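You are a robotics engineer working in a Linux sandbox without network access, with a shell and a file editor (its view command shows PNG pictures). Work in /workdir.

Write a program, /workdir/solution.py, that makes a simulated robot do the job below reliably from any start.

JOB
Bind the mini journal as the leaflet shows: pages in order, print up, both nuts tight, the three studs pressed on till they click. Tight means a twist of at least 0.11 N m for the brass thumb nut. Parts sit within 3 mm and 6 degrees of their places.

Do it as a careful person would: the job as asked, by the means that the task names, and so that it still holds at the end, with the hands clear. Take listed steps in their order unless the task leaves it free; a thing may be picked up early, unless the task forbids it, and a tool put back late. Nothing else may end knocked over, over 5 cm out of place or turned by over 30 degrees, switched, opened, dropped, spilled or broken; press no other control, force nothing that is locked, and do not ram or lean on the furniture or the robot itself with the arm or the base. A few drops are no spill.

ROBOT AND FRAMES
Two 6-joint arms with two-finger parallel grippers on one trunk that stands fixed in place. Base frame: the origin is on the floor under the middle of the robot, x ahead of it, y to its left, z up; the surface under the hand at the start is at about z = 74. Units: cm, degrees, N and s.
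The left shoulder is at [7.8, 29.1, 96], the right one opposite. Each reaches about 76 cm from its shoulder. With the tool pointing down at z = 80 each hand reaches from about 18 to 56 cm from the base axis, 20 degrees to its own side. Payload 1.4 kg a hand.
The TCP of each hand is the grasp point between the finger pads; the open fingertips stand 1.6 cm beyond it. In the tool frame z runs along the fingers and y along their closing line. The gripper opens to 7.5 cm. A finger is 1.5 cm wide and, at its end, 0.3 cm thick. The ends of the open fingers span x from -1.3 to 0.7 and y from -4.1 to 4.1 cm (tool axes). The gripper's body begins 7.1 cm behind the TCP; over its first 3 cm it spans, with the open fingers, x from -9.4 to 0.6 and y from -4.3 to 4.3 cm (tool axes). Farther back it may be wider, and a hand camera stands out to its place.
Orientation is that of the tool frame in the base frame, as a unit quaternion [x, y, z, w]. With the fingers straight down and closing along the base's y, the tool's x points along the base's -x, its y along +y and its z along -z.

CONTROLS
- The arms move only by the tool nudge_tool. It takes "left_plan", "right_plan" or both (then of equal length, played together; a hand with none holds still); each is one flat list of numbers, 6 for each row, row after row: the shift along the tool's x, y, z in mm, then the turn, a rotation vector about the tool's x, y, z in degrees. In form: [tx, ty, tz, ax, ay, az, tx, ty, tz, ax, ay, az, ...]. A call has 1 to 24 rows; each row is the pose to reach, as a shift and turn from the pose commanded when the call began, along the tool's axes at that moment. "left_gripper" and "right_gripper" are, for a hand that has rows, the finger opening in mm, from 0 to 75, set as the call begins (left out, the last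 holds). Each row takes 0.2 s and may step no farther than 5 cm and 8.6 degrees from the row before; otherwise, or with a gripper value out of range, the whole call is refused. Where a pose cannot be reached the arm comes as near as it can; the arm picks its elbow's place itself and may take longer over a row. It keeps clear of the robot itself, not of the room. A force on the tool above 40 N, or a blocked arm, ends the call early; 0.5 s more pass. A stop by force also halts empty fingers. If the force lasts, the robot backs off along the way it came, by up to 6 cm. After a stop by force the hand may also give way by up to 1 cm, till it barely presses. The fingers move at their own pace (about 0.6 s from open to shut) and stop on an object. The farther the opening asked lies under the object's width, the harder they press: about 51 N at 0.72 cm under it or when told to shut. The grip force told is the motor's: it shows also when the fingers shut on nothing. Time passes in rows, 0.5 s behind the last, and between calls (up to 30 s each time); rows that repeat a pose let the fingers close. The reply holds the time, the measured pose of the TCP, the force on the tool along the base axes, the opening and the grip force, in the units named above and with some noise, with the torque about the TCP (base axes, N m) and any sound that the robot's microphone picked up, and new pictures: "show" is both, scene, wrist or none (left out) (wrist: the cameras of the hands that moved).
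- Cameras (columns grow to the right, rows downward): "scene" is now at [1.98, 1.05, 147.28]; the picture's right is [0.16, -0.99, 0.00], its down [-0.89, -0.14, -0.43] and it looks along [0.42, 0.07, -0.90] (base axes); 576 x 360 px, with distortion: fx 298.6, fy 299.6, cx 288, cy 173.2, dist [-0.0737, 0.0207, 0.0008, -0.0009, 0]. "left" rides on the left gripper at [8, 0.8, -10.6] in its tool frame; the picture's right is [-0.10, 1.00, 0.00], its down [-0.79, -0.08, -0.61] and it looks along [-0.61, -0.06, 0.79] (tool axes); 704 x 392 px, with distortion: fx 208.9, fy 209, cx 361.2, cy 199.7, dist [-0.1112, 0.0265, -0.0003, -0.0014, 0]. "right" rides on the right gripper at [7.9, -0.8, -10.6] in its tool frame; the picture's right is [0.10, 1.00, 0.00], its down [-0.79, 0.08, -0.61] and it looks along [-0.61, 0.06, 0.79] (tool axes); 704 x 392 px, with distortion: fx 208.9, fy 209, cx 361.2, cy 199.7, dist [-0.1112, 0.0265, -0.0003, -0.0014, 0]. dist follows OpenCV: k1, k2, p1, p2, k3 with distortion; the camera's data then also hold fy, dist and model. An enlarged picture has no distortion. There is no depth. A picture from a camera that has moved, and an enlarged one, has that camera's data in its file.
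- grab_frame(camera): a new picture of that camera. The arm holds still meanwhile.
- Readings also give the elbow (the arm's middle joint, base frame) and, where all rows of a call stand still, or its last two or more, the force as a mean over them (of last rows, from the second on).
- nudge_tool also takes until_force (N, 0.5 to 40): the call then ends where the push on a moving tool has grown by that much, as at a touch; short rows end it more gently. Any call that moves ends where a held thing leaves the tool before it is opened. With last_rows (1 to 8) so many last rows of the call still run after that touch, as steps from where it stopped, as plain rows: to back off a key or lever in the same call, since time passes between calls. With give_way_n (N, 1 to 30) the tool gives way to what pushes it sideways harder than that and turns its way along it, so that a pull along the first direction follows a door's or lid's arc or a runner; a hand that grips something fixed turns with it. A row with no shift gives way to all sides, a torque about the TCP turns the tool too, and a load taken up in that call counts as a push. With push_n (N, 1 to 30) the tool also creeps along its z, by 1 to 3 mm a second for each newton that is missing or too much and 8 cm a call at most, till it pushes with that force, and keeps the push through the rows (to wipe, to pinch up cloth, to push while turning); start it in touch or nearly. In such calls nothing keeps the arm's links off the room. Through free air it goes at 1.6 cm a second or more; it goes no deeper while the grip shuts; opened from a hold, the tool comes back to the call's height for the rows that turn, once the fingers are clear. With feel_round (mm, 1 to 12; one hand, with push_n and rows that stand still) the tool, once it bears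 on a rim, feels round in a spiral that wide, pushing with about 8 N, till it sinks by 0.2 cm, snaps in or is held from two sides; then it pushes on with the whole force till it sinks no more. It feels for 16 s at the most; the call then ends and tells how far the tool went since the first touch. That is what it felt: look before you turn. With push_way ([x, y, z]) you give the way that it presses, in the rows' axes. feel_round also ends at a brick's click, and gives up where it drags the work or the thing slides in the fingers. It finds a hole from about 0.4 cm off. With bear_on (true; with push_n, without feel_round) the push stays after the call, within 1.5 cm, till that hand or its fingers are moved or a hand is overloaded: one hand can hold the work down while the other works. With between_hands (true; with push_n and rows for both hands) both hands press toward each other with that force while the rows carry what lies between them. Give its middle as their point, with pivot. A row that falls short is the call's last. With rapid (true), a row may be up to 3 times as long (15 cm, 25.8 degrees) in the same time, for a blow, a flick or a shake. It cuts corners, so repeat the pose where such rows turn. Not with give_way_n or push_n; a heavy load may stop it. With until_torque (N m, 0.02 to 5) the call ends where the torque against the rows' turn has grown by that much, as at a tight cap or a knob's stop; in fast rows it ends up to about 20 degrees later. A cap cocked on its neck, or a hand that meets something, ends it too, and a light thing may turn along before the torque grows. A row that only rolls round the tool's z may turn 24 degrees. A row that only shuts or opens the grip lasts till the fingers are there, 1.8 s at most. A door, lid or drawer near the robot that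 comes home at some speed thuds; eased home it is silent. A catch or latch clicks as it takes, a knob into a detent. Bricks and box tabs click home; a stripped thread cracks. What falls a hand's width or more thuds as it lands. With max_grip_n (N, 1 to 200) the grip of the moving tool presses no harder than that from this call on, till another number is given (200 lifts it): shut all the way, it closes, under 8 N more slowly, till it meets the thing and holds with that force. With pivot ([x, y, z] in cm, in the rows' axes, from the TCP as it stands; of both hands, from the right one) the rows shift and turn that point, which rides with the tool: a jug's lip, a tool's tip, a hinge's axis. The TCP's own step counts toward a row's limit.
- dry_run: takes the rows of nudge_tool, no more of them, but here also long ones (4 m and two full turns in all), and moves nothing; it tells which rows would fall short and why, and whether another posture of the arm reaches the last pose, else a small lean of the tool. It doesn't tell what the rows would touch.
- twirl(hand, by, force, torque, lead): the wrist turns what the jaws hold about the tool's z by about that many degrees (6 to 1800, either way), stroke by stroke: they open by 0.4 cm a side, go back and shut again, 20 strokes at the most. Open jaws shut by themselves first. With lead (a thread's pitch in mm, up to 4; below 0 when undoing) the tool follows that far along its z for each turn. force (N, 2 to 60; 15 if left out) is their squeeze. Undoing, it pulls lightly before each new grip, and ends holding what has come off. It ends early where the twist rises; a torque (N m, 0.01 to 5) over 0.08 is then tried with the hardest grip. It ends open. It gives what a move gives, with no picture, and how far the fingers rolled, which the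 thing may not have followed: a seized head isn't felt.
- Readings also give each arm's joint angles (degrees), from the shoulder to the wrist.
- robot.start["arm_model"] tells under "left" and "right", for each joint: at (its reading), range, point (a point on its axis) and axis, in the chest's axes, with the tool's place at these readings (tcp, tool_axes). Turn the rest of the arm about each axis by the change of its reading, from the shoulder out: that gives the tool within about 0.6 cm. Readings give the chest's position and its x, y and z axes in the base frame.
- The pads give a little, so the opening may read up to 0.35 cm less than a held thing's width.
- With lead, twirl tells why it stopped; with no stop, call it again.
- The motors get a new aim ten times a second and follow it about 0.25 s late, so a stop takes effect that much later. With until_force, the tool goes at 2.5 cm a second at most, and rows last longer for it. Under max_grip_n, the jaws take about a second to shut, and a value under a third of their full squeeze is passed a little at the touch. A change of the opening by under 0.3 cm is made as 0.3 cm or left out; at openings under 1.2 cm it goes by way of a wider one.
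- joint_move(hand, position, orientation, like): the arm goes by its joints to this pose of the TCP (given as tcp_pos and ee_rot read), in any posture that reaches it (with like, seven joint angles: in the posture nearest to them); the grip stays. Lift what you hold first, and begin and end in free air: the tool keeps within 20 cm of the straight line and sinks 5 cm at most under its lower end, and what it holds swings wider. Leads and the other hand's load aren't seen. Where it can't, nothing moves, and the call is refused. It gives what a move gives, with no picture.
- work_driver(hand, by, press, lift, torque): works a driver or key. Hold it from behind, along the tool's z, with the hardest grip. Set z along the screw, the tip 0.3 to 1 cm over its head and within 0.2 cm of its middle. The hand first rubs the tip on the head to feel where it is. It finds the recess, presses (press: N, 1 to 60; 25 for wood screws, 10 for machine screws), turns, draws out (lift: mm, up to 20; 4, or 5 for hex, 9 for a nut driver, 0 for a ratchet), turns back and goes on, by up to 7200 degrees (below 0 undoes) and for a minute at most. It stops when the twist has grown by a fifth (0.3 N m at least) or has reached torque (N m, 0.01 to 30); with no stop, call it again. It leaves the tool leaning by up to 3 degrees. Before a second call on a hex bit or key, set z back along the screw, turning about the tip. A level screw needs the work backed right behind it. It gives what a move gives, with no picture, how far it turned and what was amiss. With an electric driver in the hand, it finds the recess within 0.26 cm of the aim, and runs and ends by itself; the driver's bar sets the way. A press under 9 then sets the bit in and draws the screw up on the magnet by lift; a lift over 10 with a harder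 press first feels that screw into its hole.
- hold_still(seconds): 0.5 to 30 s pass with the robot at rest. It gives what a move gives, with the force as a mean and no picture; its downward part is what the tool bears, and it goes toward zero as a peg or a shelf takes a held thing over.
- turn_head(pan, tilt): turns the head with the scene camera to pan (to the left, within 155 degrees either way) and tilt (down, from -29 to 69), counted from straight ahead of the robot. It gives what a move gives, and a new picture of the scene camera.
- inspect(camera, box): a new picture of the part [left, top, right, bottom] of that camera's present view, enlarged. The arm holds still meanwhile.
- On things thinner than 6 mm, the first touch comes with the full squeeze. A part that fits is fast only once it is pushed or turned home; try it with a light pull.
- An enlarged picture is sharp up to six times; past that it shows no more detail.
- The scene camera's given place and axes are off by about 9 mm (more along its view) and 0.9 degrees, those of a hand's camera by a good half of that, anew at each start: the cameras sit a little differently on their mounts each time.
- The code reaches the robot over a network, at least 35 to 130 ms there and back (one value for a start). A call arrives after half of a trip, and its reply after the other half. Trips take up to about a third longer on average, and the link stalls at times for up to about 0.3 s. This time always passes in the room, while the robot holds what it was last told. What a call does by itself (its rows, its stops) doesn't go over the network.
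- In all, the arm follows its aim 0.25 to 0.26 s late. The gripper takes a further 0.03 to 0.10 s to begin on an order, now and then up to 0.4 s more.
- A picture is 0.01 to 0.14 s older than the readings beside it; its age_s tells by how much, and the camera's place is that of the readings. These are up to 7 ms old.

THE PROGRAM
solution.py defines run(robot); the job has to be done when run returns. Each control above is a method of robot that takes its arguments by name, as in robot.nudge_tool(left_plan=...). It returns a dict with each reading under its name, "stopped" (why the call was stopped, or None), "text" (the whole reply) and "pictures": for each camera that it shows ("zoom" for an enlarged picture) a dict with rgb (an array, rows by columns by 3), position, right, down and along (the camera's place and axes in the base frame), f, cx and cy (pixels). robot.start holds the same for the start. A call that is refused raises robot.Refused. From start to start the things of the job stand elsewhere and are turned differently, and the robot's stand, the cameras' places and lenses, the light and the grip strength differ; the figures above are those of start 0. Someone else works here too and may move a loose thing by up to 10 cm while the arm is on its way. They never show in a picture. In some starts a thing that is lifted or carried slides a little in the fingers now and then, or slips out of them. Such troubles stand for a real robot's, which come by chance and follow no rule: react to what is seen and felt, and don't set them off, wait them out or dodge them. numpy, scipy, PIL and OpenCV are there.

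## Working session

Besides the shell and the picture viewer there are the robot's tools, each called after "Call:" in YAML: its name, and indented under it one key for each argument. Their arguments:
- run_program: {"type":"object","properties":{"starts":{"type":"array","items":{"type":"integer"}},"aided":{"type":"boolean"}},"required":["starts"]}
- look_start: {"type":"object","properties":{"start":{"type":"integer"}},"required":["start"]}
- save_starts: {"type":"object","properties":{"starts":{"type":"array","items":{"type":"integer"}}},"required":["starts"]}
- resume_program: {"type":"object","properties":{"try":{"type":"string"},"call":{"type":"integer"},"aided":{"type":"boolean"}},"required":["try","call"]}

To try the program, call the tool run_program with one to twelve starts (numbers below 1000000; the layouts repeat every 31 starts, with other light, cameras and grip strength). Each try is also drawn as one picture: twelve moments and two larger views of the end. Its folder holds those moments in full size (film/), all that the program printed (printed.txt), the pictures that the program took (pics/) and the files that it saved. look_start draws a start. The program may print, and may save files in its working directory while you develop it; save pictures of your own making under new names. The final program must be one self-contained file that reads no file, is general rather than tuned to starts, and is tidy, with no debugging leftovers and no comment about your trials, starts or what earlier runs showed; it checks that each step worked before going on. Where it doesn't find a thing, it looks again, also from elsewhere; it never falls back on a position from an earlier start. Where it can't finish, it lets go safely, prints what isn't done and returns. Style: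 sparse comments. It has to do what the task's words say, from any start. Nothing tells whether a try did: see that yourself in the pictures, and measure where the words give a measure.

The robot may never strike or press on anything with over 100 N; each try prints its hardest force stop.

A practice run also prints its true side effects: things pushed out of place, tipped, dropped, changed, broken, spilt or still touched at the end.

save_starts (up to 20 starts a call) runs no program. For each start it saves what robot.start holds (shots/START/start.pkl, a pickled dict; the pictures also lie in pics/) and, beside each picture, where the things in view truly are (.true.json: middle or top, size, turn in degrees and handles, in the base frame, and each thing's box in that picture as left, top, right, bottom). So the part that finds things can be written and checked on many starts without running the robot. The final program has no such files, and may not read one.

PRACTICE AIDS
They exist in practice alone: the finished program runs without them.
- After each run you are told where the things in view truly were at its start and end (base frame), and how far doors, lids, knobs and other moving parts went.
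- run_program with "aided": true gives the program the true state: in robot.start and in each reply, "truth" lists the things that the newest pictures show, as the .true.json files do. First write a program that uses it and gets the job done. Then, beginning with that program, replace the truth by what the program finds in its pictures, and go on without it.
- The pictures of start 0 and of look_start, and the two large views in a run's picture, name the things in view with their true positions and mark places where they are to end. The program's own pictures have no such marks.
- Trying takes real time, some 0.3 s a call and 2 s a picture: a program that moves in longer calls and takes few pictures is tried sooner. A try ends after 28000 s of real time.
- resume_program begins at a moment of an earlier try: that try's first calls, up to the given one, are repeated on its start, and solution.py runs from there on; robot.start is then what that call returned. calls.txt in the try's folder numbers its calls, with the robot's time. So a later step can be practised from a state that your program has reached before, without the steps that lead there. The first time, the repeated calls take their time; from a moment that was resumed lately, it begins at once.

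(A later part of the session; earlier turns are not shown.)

```bash
cd /workdir && ls && wc -l src/*.py && cat build.sh
```

```text
__pycache__
build.sh
cams.pkl
dbg.py
e1.py
e2.py
e3.py
e4.py
e5.py
e6.py
e7.py
grid.py
kin.py
last.sh
layouts.pkl
lib0.py
mont.py
old
pics
runs
shots
solution.py
src
start0
t1.py
t10.py
t11.py
t12.py
t13.py
t14.py
t15.py
t16.py
t17.py
t18.py
t19.py
t2.py
t20.py
t3.py
t4.py
t5.py
t6.py
t7.py
t8.py
t9.py
tab.py
tab2.py
tab3.py
tl.py
v26.pkl
vis0.py
   86 src/a_base.py
  223 src/b_view.py
  285 src/c_hand.py
  197 src/d_things.py
   71 src/f_search.py
   49 src/g_room.py
  911 total
#!/bin/bash
# build.sh [exp.py [RUNNO CALL]]
cd /workdir
if [ -n "$1" ]; then cat src/[a-y]_*.py $1 dbg.py > solution.py; else cat src/[a-z]_*.py > solution.py; fi
if [ -n "$2" ]; then echo "RESUME = ($3, '$(base64 -w0 runs/$(printf %03d $((10#$2)))_*/ck_$3.bin)')" >> solution.py; fi
python3 -m py_compile solution.py
```

```bash
cd /workdir && cat src/a_base.py src/b_view.py src/c_hand.py
```

```text
"""Binds the mini journal.

Lengths are in cm. The world frame is the cutting mat's: its origin lies under the middle of the
jig, x runs along the spine, y toward the spine. The mat's grid tells each camera where it is.
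"""
import itertools

import cv2
import numpy as np
from scipy.optimize import least_squares
from scipy.spatial.transform import Rotation

TABLE_Z, MAT_Z, RAIL_Z, BOARD_Z, POST_Z = 74.0, 74.9, 75.7, 78.14, 81.1
MAT_HALF, JIG_HALF = np.array([15.0, 38.0]), np.array([7.0, 4.8])
GRID = 2.0
POST_X, POST_Y, PEG_Y = 3.6, 1.9, -1.0
TIP, REACH, PAD = 1.6, 1.76, 0.6
DOWN = np.diag([-1.0, 1.0, -1.0])
UP = np.array([0.0, 0.0, 1.0])


class Trouble(Exception):
    pass


def turn(vector):
    return Rotation.from_rotvec(np.radians(vector)).as_matrix()


def angles(matrix):
    return np.degrees(Rotation.from_matrix(matrix).as_rotvec())


def frame(position, rotation=np.eye(3)):
    T = np.eye(4)
    T[:3, :3], T[:3, 3] = rotation, position
    return T


def tool(position, lean=0.0, yaw=0.0):
    """Fingers down, leaning away from the camera's side by lean."""
    return frame(position, turn([0, 0, yaw]) @ turn([0, -lean, 0]) @ DOWN)


def moved(T, step):
    """Shifts a pose by step[:3] and turns it about its own origin by step[3:], in outer axes."""
    return frame(T[:3, 3] + step[:3], turn(step[3:]) @ T[:3, :3])


def raised(T, by):
    return frame(T[:3, 3] + by * UP, T[:3, :3])


def gap(A, B):
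    """The step that takes B to A."""
    return np.r_[A[:3, 3] - B[:3, 3], angles(A[:3, :3] @ B[:3, :3].T)]


def carry(T, points):
    return np.asarray(points, float) @ T[:3, :3].T + T[:3, 3]


def gauge(points, tolerance, about):
    """Rows that turn a step about a point into the shifts of other points, in tolerances."""
    rows = [np.c_[np.eye(3), np.radians(np.cross(np.eye(3), p - about)).T] for p in np.atleast_2d(points)]
    return np.vstack([r / np.asarray(tolerance)[:, None] for r in rows])


def unit(v):
    return v / np.maximum(np.linalg.norm(v, axis=-1, keepdims=True), 1e-9)


def within(points, half):
    return (np.abs(np.asarray(points)[..., :2]) < half).all(-1)


def heading(v):
    return np.degrees(np.arctan2(v[1], v[0]))


def tilt(T):
    return np.degrees(np.arccos(np.clip(T[2, 2], -1, 1)))


inv = np.linalg.inv
norm = np.linalg.norm


class View:
    """A picture with its lens and its pose: told is as the robot gives it, T in the world."""

    def __init__(self, picture):
        self.rgb = picture["rgb"].astype(np.float32)
        self.f = np.array([picture["f"], picture.get("fy", picture["f"])])
        self.c = np.array([picture["cx"], picture["cy"]]) - 0.5
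        self.dist = np.array(picture.get("dist", np.zeros(5)), float)
        axes = np.array([picture["right"], picture["down"], picture["along"]]).T
        self.told = frame(picture["position"], Rotation.from_matrix(axes).as_matrix())
        self.T = self.told
        self.size = np.array(self.rgb.shape[1::-1])
        self.grey, self.support = None, 0

    def bend(self, xy):
        k1, k2, p1, p2 = self.dist[:4]
        x, y = xy[..., 0], xy[..., 1]
        r = x * x + y * y
        g = 1 + k1 * r + k2 * r * r
        return np.stack([x * g + 2 * p1 * x * y + p2 * (r + 2 * x * x),
                         y * g + p1 * (r + 2 * y * y) + 2 * p2 * x * y], -1)

    def project(self, points, T=None):
        T = self.T if T is None else T
        local = (np.asarray(points, float) - T[:3, 3]) @ T[:3, :3]
        xy = np.clip(local[..., :2] / np.maximum(local[..., 2:], 1e-2), -20, 20)
        return (self.bend(xy) if self.dist.any() else xy) * self.f + self.c

    def ray(self, pixels, T=None):
        T = self.T if T is None else T
        xy = bent = (np.asarray(pixels, float) - self.c) / self.f
        for _ in range(25 if self.dist.any() else 0):
            xy = xy + 0.8 * (bent - self.bend(xy))
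        return np.concatenate([xy, np.ones_like(xy[..., :1])], -1) @ T[:3, :3].T

    def on_level(self, pixels, z, T=None):
        T = self.T if T is None else T
        d = self.ray(pixels, T)
        return T[:3, 3] + d * (z - T[2, 3]) / np.minimum(d[..., 2:], -1e-3)

    def inside(self, pixels, margin=3):
        return ((pixels > margin) & (pixels < self.size - 1 - margin)).all(-1)

    def sample(self, pixels, image=None):
        image = self.rgb if image is None else image
        uv = np.clip(pixels, -9, 9999).astype(np.float32).reshape(len(pixels), -1, 2)
        out = cv2.remap(image, uv[..., 0], uv[..., 1], cv2.INTER_LINEAR)
        return out.reshape(pixels.shape[:-1] + image.shape[2:])

    def plan(self, z, xs, ys):
        """The level z seen from above: rows along xs, columns along ys."""
        X, Y = np.meshgrid(xs, ys, indexing="ij")
        return self.sample(self.project(np.stack([X, Y, np.full_like(X, z)], -1)))


def grid_pieces():
    middles = [(x, y, MAT_Z, 0) for x in range(-14, 15, 2) for y in range(-35, 36, 2)]
    middles += [(x, y, MAT_Z, 1) for y in range(-36, 37, 2) for x in range(-13, 14, 2)]
    middles = np.array(middles)
    return middles[:, :3], middles[:, 3].astype(int)


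GRID_MIDDLES, GRID_AXES = grid_pieces()


def grid_marks(view, span):
    """Finds pieces of grid line within span of where they are expected.

    Gives their pixels, the world axis across each, their contrast and pixels per cm across them.
    """
    uv = view.project(GRID_MIDDLES)
    across, along = np.eye(3)[GRID_AXES], np.eye(3)[1 - GRID_AXES]
    way = unit(view.project(GRID_MIDDLES + 0.1 * along) - uv)
    side = 10 * (view.project(GRID_MIDDLES + 0.1 * across) - uv)
    scale = np.abs(way[:, 0] * side[:, 1] - way[:, 1] * side[:, 0])
    depth = unit(GRID_MIDDLES - view.T[:3, 3]) @ view.T[:3, 2]
    keep = view.inside(uv) & (depth > 0.5) & (scale > 4.5)
    if keep.sum() < 8:
        raise Trouble("the mat is out of view")
    middles, axes, across, along, scale = (a[keep] for a in (GRID_MIDDLES, GRID_AXES, across, along, scale))
    blur = np.maximum(0.9 / scale, 0.035)
    count = 61 if span > 0.6 else 31
    t = np.linspace(-1, 1, count) * (span + 2.5 * blur)[:, None]
    s = np.linspace(-0.85, 0.85, 18)
    patch = view.sample(view.project(middles[:, None, None] + t[:, :, None, None] * across[:, None, None]
                                     + s[None, None, :, None] * along[:, None, None]))
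    light = np.log(patch.mean(-1) + 3)
    tint = np.log(patch.mean(2) + 3)
    tint -= tint.mean(-1, keepdims=True)
    level = light.mean((1, 2))
    plain = (np.ptp(cv2.blur(light.reshape(-1, 18), (3, 1)).reshape(light.shape), axis=(1, 2)) < 0.65) & (level > 3)
    u = (t[:, :, None] - t[:, None, :]) / blur[:, None, None]
    bell = np.exp(-u * u / 2)
    bell /= bell.sum(2, keepdims=True)
    hat = bell * ((bell * u * u).sum(2, keepdims=True) - u * u)
    ridge = (hat * light.mean(2)[:, None, :]).sum(2)
    ridge[np.abs(t) > span] = -1
    rows, i = np.arange(len(t)), np.clip(ridge.argmax(1), 1, count - 2)
    before, peak, after = ridge[rows, i - 1], ridge[rows, i], ridge[rows, i + 1]
    good = plain & (before > -1) & (after > -1) & (peak > 0.006)
    if good.sum() < 8:
        raise Trouble("the mat's grid doesn't show")
    good &= np.abs(tint - np.median(tint[good].mean(1), 0)).max((1, 2)) < 0.08
    good &= np.abs(level - np.median(level[good] if good.any() else level)) < 0.5
    if good.sum() < 8:
        raise Trouble("the mat's grid doesn't show")
    view.grey = np.median(patch[good].mean((1, 2)), 0)
    offset = t[rows, i] + 0.5 * (before - after) / np.minimum(before - 2 * peak + after, -1e-9) * (t[:, 1] - t[:, 0])
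    pixels = view.project(middles + offset[:, None] * across)
    return pixels[good], axes[good], peak[good], scale[good]


def grid_misses(view, marks, T):
    spot = view.on_level(marks[0], MAT_Z, T)[np.arange(len(marks[1])), marks[1]]
    return spot - GRID * np.round(spot / GRID), spot


def grid_fit(view, marks, T, prior, sigma, noise, use=None):
    _, axes, contrast, scale = marks
    miss, spot = grid_misses(view, marks, T)
    use = np.ones(len(axes), bool) if use is None else use
    lines, rays, rows = (spot - miss)[use], view.ray(marks[0][use], np.eye(4)), np.arange(use.sum())
    weight = (np.sqrt(np.minimum(contrast / 0.04, 1)) / np.maximum(noise, np.maximum(0.3 / scale, 0.009)))[use]

    def errors(step):
        C = moved(T, step)
        d = rays @ C[:3, :3].T
        e = weight * ((C[:3, 3] + d * (MAT_Z - C[2, 3]) / np.minimum(d[:, 2:], -1e-3))[rows, axes[use]] - lines)
        return np.r_[np.sign(e) * np.sqrt(np.log1p(e * e)), gap(C, prior) / sigma]

    return moved(T, least_squares(errors, np.zeros(6), method="lm", max_nfev=150, diff_step=None).x)


def grid_lock(view, marks, seed, sigma):
    """Locks onto the grid in a patch about seed and grows the patch."""
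    spots = view.on_level(marks[0], MAT_Z)
    reach = norm(spots - seed, axis=1)
    miss, _ = grid_misses(view, marks, view.T)
    shift = np.zeros(6)
    for axis in (0, 1):
        weight = np.minimum(marks[2], 0.04) * np.exp(-(reach / 4) ** 2) * (marks[1] == axis)
        shift[axis] = -np.angle((weight * np.exp(2j * np.pi * miss / GRID)).sum()) * GRID / (2 * np.pi)
    T = start = moved(view.T, shift)
    for radius in (4.5, 7, 10, 15, 25, 99):
        T = grid_fit(view, marks, T, start, sigma, 0.1, reach < radius)
    return T, (np.abs(grid_misses(view, marks, T)[0]) < 0.15).sum()


def bold_line_votes(view, marks, axis):
    """Every fifth line is bolder: the evidence for each of the five ways the lock may lie."""
    miss, spot = grid_misses(view, marks, view.T)
    use = (np.abs(miss) < 0.03 + 0.6 / marks[3]) & (marks[1] == axis)
    index, strength = np.round(spot[use] / GRID).astype(int), np.log(marks[2][use])
    places = view.on_level(marks[0][use], MAT_Z)
    beside = (norm(places[:, None] - places[None], axis=2) < 4.7) & (index[:, None] != index[None])
    excess = np.array([s - np.median(strength[b]) if b.sum() > 1 else np.nan for s, b in zip(strength, beside)])
    votes = np.zeros(5)
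    for line in np.unique(index):
        values = excess[(index == line) & ~np.isnan(excess)]
        if len(values):
            votes[line % 5] += min(len(values), 5) * (np.clip(np.median(values), 0, 0.8) - 0.35)
    return votes


def bold_line_shift(view, marks, expected, doubt):
    off, shift = (expected - view.on_level(view.size / 2, MAT_Z))[:2], np.zeros(6)
    for axis in (0, 1):
        votes = bold_line_votes(view, marks, axis)
        shift[axis] = GRID * max(range(-2, 3), key=lambda k: votes[-k % 5]
                                 - 1.5 * np.log1p(((k * GRID - off[axis]) / (doubt + 0.5)) ** 2))
    return shift


def grid_guess(view, sigma):
    """The best of a few locks that start where the grid shows richest."""
    marks = grid_marks(view, 1.0)
    spots = view.on_level(marks[0], MAT_Z)
    near = np.exp(-(norm(spots[:, None] - spots[None], axis=2) / 4) ** 2) * np.minimum(marks[2], 0.04)
    rich = np.minimum(near @ (marks[1] == 0), near @ (marks[1] == 1))
    best, most = view.T, 0
    for _ in range(4):
        seed = spots[rich.argmax()]
        rich[norm(spots - seed, axis=1) < 5] = 0
        T, count = grid_lock(view, marks, seed, sigma)
        if count > most:
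            best, most = T, count
        if most > 0.8 * len(spots):
            break
    return best


def locate(view, doubt=0.5, tilt=2.0):
    """Sets view.T from the mat's grid; it is off by about doubt (cm) and tilt (degrees) before."""
    prior, sigma = view.T, np.r_[[doubt] * 3, [tilt] * 3]
    expected = view.on_level(view.size / 2, MAT_Z)
    found = []
    for search in (False, True):
        view.T = prior
        try:
            if search:
                view.T = grid_guess(view, sigma + [0.5, 0.5, 0.5, 0, 0, 0])
            for span, noise in ((0.45, 0.1), (0.25, 0.03)):
                marks = grid_marks(view, span)
                view.T = grid_fit(view, marks, view.T, view.T if search else prior, sigma, noise)
            view.T = moved(view.T, bold_line_shift(view, marks, expected, doubt))
            marks = grid_marks(view, 0.16)
        except Trouble:
            continue
        view.T = grid_fit(view, marks, view.T, view.T, sigma, 0.0)
        good = np.abs(grid_misses(view, marks, view.T)[0]) < 0.015 + 0.4 / marks[3]
        support = min((good & (marks[1] == axis)).sum() for axis in (0, 1))
        strain = norm(gap(view.T, prior) / sigma)
        if support >= 5 and good.mean() > 0.7 and strain < 9:
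            found.append((good.sum() - strain ** 2, support, view.T))
            if doubt < 1 and support >= 12 and good.mean() > 0.9 and strain < 2:
                break
    if not found:
        view.T = prior
        raise Trouble("the mat's grid doesn't fit the picture")
    _, view.support, view.T = max(found, key=lambda f: f[0])
    return view


JOINTS = [0, 1, 3, 4, 5, 6]
JOINT_SCATTER = np.array([0.14, 0.18, 0.18, 0.2, 0.18, 0.18])
LAGS = np.array([[-0.26, -1.15, -0.5, -0.38, -0.47, -0.4], [0.26, 0.85, 0.35, 0.38, 0.45, 0.4]])
LAG_SPREAD = np.array([0.2, 0.8, 0.6, 0.4, 0.35, 0.35])
JOINT_SETS = [np.array(s, bool) for s in itertools.product((0, 1), repeat=6) if any(s)]
STIFFNESS = np.array([1.4, 1.4, 1.4, 0.17, 0.17, 0.17])
ERROR_SIZES = np.array([2.0] * 6 + [1.0] * 3 + [0.5] * 3 + [0.6] * 3 + [1.0] * 3)


class Hand:
    """One arm. It learns its joints' friction from the readings and its true pose from the pictures."""

    def __init__(self, robot, side):
        self.robot, self.side, self.reply = robot, side, robot.start
        model = robot.start["arm_model"][side]
        chest = frame(robot.start["chest position"], np.array(robot.start["chest axes"]).T)
        self.zero = np.array(model["at"])[JOINTS]
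        self.limits = np.array(model["range"])[JOINTS].T
        self.points = carry(chest, np.array(model["point"])[JOINTS])
        self.axes = unit(np.array(model["axis"])[JOINTS] @ chest[:3, :3].T)
        self.home = frame(carry(chest, model["tcp"]),
                          Rotation.from_matrix(chest[:3, :3] @ np.array(model["tool_axes"]).T).as_matrix())
        self.lens = View(robot.start["pictures"][side])
        self.told_mount = inv(self.home) @ self.lens.told
        self.mount = self.told_mount.copy()
        self.world = np.eye(4)
        self.lag = LAGS.copy()
        self.normal, self.evidence = np.diag(ERROR_SIZES ** -2), np.zeros(len(ERROR_SIZES))
        self.error, self.rest = np.zeros(len(ERROR_SIZES)), np.zeros(6)
        self.seen_at = self.learnt_at = self.grey = None
        self.hear(robot.start)
        self.aim, self.synced = self.told, False

    def hear(self, reply):
        self.reply = reply
        self.q = np.array(reply[self.side + "_joint angles"])[JOINTS]
        self.told = frame(reply[self.side + "_tcp_pos"], self.chain(self.q)[0][:3, :3])
        self.width = reply[self.side + "_grip_width"]
        return reply

    def chain(self, q):
        """The tool's pose, its Jacobian (cm and degrees per degree) and the joints' places."""
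        R, t, axes, points = np.eye(3), np.zeros(3), [], []
        turns = Rotation.from_rotvec(self.axes * np.radians(q - self.zero)[:, None]).as_matrix()
        for axis, point, Q in zip(self.axes, self.points, turns):
            axes.append(R @ axis)
            points.append(R @ point + t)
            t, R = R @ (point - Q @ point) + t, R @ Q
        T, axes, points = frame(t, R) @ self.home, np.array(axes), np.array(points)
        return T, np.vstack([np.radians(np.cross(axes, T[:3, 3] - points)).T, axes.T]), points

    def error_terms(self, q):
        T, J, points = self.chain(q)
        out = unit((T[:3, 3] - points[0]) * [1, 1, 0])
        sag = J[:, 1:4] * ((T[:3, 3] - points[1:4]) @ out) / 40
        swing = np.vstack([np.radians(np.cross(np.eye(3), T[:3, 3] - points[1])).T, np.eye(3)])
        return T, J, np.hstack([J, np.eye(6)[:, :3], swing, np.vstack([np.zeros((3, 3)), T[:3, :3]]), sag])

    def true_at(self, q, told=None):
        """The true pose in the world at these joint readings, and the Jacobian in the world's axes."""
        T, J, terms = self.error_terms(q)
        error = terms @ self.error
        if self.seen_at is not None:
            error = error + self.rest * np.exp(-(norm(T[:3, 3] - self.seen_at[:3, 3]) / 20) ** 2)
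        return self.world @ moved(T if told is None else told, error), np.kron(np.eye(2), self.world[:3, :3]) @ J

    @property
    def pose(self):
        return self.true_at(self.q, self.told)[0]

    @property
    def shoulder(self):
        return carry(self.world, self.points[0])

    def bearing(self, point):
        return heading(np.asarray(point)[:2] - self.shoulder[:2])

    def nearest(self, goal, q=None, margin=1.0, bend=5.0):
        """The joint readings that come nearest to a true pose, and by how much they miss it."""
        low, high = self.limits[0] + margin, self.limits[1] - margin
        low[2] = bend
        if q is None:
            swing = heading(carry(inv(self.world), goal[:3, 3]) - self.points[0])
            roll = (heading((inv(self.world) @ goal)[:2, 1]) - 90 - swing + 180) % 360 - 180
            q = np.clip([swing * self.axes[0, 2], 50, 60, 60, 90, roll * self.axes[5, 2]], low, high)
        weight = np.array([1, 1, 1, 0.35, 0.35, 0.35])
        for _ in range(30):
            T, J = self.true_at(q)
            miss, J = weight * gap(goal, T), weight[:, None] * J
            if norm(miss) < 0.004:
                break
            J = J * ~np.where(J.T @ miss < 0, q <= low, q >= high)
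            step = np.linalg.solve(J.T @ J + 2e-5 * np.eye(6), J.T @ miss)
            q, before = np.clip(q + step * min(1, 25 / max(np.abs(step).max(), 1e-9)), low, high), q
            if np.abs(q - before).max() < 0.005:
                break
        return q, norm(miss)

    def elbow(self, goal, margin=4.0):
        """How far the elbow is bent at a pose, 0 where it is out of reach."""
        if norm(goal[:2, 3] - self.shoulder[:2]) > 73:
            return 0
        q, miss = self.nearest(goal, margin=margin)
        return q[2] if miss < 0.02 else 0

    def send(self, aims, opening=None, **options):
        if opening is not None:
            options[self.side + "_gripper"] = float(np.clip(10 * opening, 0, 75))
        rows = [self.aim]
        for T in aims:
            start, step = rows[-1], gap(T, rows[-1])
            count = int(max(norm(step[:3]) / 4.8, norm(step[3:]) / 8.3)) + 1
            rows += [moved(start, step * k / count) for k in range(1, count + 1)]
        for first in range(1, len(rows), 24):
            steps = [inv(self.aim) @ T for T in rows[first:first + 24]]
            plan = [float(v) for S in steps for v in (*10 * S[:3, 3], *angles(S[:3, :3]))]
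            reply = self.hear(self.robot.nudge_tool(**{self.side + "_plan": plan}, **options))
            self.aim = self.aim @ steps[-1]
            if reply["stopped"] or "out of reach" in reply["text"] or "push_n" in options:
                self.aim, self.synced = self.told, False
                break
        return reply

    def follow(self, path, learn=True, **options):
        """Leads the joints along path, each ahead of it by its friction's dead band.

        The give-way mode tracks most closely. The last row puts each joint in the middle of its
        band, where it doesn't creep.
        """
        aims, way, since, start = [], np.zeros(6), self.q, self.q
        for q in path:
            going = np.abs(q - since) > 0.04
            way, since = np.where(going, np.sign(q - since), way), np.where(going, q, since)
            aims.append(self.chain(q + self.lag.mean(0) + way * np.ptp(self.lag, axis=0) / 2)[0])
        self.send(aims + [aims[-1], self.chain(q + self.lag.mean(0))[0]], give_way_n=30, **options)
        if self.reply["stopped"] and "torque grew" not in self.reply["stopped"]:
            raise Trouble(f"the {self.side} hand was stopped: {self.reply['stopped']}")
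        for j in np.nonzero((np.abs(q - start) > 0.1) & (way == np.sign(q - start)) & self.synced & learn)[0]:
            change = 0.25 * np.clip(q[j] - self.q[j], -0.5, 0.5)
            if abs(self.q[j] - start[j]) < 0.05:
                change = way[j] * max(abs(change), 0.08)
            self.lag[int(way[j] > 0), j] += change
        self.lag = np.clip(self.lag, LAGS - LAG_SPREAD, LAGS + LAG_SPREAD)

    def line(self, q, goal, pace, slack=0.1):
        at = self.true_at(q)[0]
        step, path = gap(goal, at), []
        count = int(np.ceil(max(norm(step[:3]) / pace, norm(step[3:]) / 6, 1e-6)))
        for share in np.arange(1, count + 1) / count:
            q, miss = self.nearest(moved(at, share * step), q)
            if miss > slack:
                raise Trouble(f"the {self.side} hand can't get there")
            path.append(q)
        return path

    def arrive(self, path, **options):
        before = path[-2] if len(path) > 1 else self.q
        self.follow(path[:-1] + [0.35 * before + 0.65 * path[-1], path[-1]], **{"learn": len(path) < 7, **options})

    def go(self, *goals, pace=2.5, slack=0.1, **options):
        """Moves through the goals in straight lines, at most pace cm a row."""
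        path = [self.q]
        for goal in goals:
            path += self.line(path[-1], goal, pace, slack)
        self.arrive(path[1:], **options)

    def travel(self, goal, lift, **options):
        """Rises, crosses by the joints and comes down to goal; lift tells how far a pose has to be raised."""
        path = self.line(self.q, raised(self.pose, lift(self.pose)), 1.5, 9)
        over = self.nearest(raised(goal, lift(goal)))[0]
        count = int(np.max(np.abs(over - path[-1]) / [3.5, 4, 6, 6, 6, 6])) + 2
        for q in np.linspace(path[-1], over, count)[1:]:
            T = self.true_at(q)[0]
            path.append(self.nearest(raised(T, lift(T)), q)[0])
        self.arrive(path + self.line(path[-1], goal, 2.0, 9), **options)

    def dip_way(self):
        """The step of the tool for each cm that the shoulder alone lowers it, and the shoulder's turn."""
        column = self.true_at(self.q)[1][:, 1]
        return column / -column[2], np.eye(6)[1] / -column[2]

    def dip(self, by):
        """Lowers the tool by the shoulder alone, so that the other joints stay stuck where they are."""
        self.follow([self.q + self.dip_way()[1] * d for d in np.linspace(0, by, int(abs(by) / 0.25) + 2)[1:]], False)

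    def bear(self, q, point, forces):
        """Presses straight down at point with these forces in turn, by winding the joints' springs from q."""
        T, J = self.true_at(q)
        give = (np.degrees(J[:3].T @ -UP) + J[3:].T @ np.cross(point - T[:3, 3], -UP)) / 100 / STIFFNESS
        return self.send([self.chain(q + self.lag.mean(0) + give * force)[0] for force in forces], give_way_n=30)

    def settle(self, goal, measure, tries=12):
        """Corrects, with as few joints as will do, till measure @ (what is left of the way) is under 1."""
        for _ in range(tries):
            T, J = self.true_at(self.q, self.told)
            miss, J = measure @ gap(goal, T), measure @ J
            if norm(miss) < 1:
                return True
            best, least = None, np.inf
            for use in JOINT_SETS:
                step = np.zeros(6)
                step[use] = np.linalg.solve(J[:, use].T @ J[:, use] + 0.05 * np.eye(use.sum()), J[:, use].T @ miss)
                cost = norm(miss - J @ step) ** 2 + 0.5 * norm(J[:, use] * JOINT_SCATTER[use]) ** 2
                if cost < least:
                    best, least = step, cost
            self.follow([self.q + best])
        return False

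    def sync(self, goal=None):
        """A joint move in free air to a pose as read, after which the commanded pose is known exactly."""
        goal = self.told if goal is None else goal
        try:
            self.hear(self.robot.joint_move(hand=self.side, position=goal[:3, 3].tolist(),
                                            orientation=Rotation.from_matrix(goal[:3, :3]).as_quat().tolist(),
                                            like=np.insert(self.q, 2, 0).tolist()))
        except self.robot.Refused:
            return False
        self.aim, self.synced = goal, True
        return True

    def grip(self, opening, force=None):
        self.send([self.aim], opening=opening, **({"max_grip_n": force} if force else {}))
        return self.width

    def picture(self, points, width):
        """An enlarged picture around points, at least width pixels of the camera's view wide."""
        uv = np.clip(self.lens.project(np.atleast_2d(points), self.pose @ self.mount), 0, self.lens.size)
        shape = self.lens.size / self.lens.size[0]
        half = shape * min(max(width, 1.15 * (np.ptp(uv, axis=0) / shape).max()), 520) / 2
        middle = np.clip((uv.min(0) + uv.max(0)) / 2, half, self.lens.size - half)
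        box = [int(round(v)) for v in (*(middle - half), *(middle + half))]
        view = View(self.robot.inspect(camera=self.side, box=box)["pictures"]["zoom"])
        self.told = view.told @ inv(self.told_mount)
        view.T, view.grey = self.pose @ self.mount, self.grey
        return view

    def look(self, points, width=380):
        """A picture whose pose, and with it the hand's, is taken from the mat's grid."""
        view = self.picture(points, width)
        away = 99 if self.seen_at is None else norm(gap(self.told, self.seen_at) * [1, 1, 1, 0.3, 0.3, 0.3])
        try:
            locate(view, *((0.3, 1.0) if away < 6 else (0.6, 2.0) if away < 99 else (1.6, 4.0)))
        except Trouble:
            if self.seen_at is None:
                raise
            view.grey, view.support = self.grey, 0
            return view
        self.grey = view.grey
        error = gap(inv(self.world) @ view.T @ inv(self.mount), self.told)
        terms = self.error_terms(self.q)[2]
        if self.learnt_at is None or norm(gap(self.told, self.learnt_at) * [1, 1, 1, 0.3, 0.3, 0.3]) > 3:
            weighted = terms.T / np.array([0.12] * 3 + [0.17] * 3) ** 2
            self.normal, self.evidence = self.normal + weighted @ terms, self.evidence + weighted @ error
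            self.error, self.learnt_at = np.linalg.solve(self.normal, self.evidence), self.told
        self.rest, self.seen_at = error - terms @ self.error, self.told
        return view

    def fingertips(self, views):
        """Finds the camera's true place on the gripper from the open fingertips, dark in all the views."""
        view, half = views[0], self.width / 2 + 0.1
        light = cv2.GaussianBlur(np.max([v.rgb.max(2) for v in views], 0), (0, 0), 1.2)
        rays = []
        for sign in (-1, 1):
            tip, root = view.project([[0.6, sign * half, TIP], [-0.3, sign * (half + 0.2), -1.5]], self.told_mount)
            way = unit(root - tip)
            s, t = np.arange(-110.0, 130), np.arange(-90.0, 91)
            pixels = tip + s[:, None, None] * way + t[None, :, None] * np.array([way[1], -way[0]])
            patch = np.where(view.inside(pixels, 0), view.sample(pixels, light), np.nan)
            dark, bright = np.nanpercentile(patch[-40:], 25), np.nanpercentile(patch[:90], 50)
            mask = (patch < dark + 0.5 * min(bright - dark, dark + 30)).astype(np.uint8)
            mask = cv2.morphologyEx(mask, cv2.MORPH_OPEN, np.ones((3, 3), np.uint8))
            labels = cv2.connectedComponents(mask)[1]
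            rows, columns = np.nonzero(labels == np.bincount(labels.ravel(), minlength=2)[1:].argmax() + 1)
            if bright < 1.4 * dark or len(rows) < 1500 or (rows < rows.min() + 12).sum() > 330:
                raise Trouble("a fingertip doesn't show")
            apex = pixels[rows.min(), 0] + columns[rows < rows.min() + 4].mean() * np.array([way[1], -way[0]])
            rays.append(view.ray(apex, self.told_mount))
        both = np.c_[-rays[0], rays[1]]
        depth = np.linalg.lstsq(both, [0, 2 * half, 0], rcond=None)[0]
        place = np.array([0.6, 0, TIP]) - (rays[0] * depth[0] + rays[1] * depth[1]) / 2
        if norm(both @ depth - [0, 2 * half, 0]) > 0.25 or norm(place - self.told_mount[:3, 3]) > 3:
            raise Trouble("the fingertips don't fit the camera")
        self.mount = frame(place, self.told_mount[:3, :3])
```

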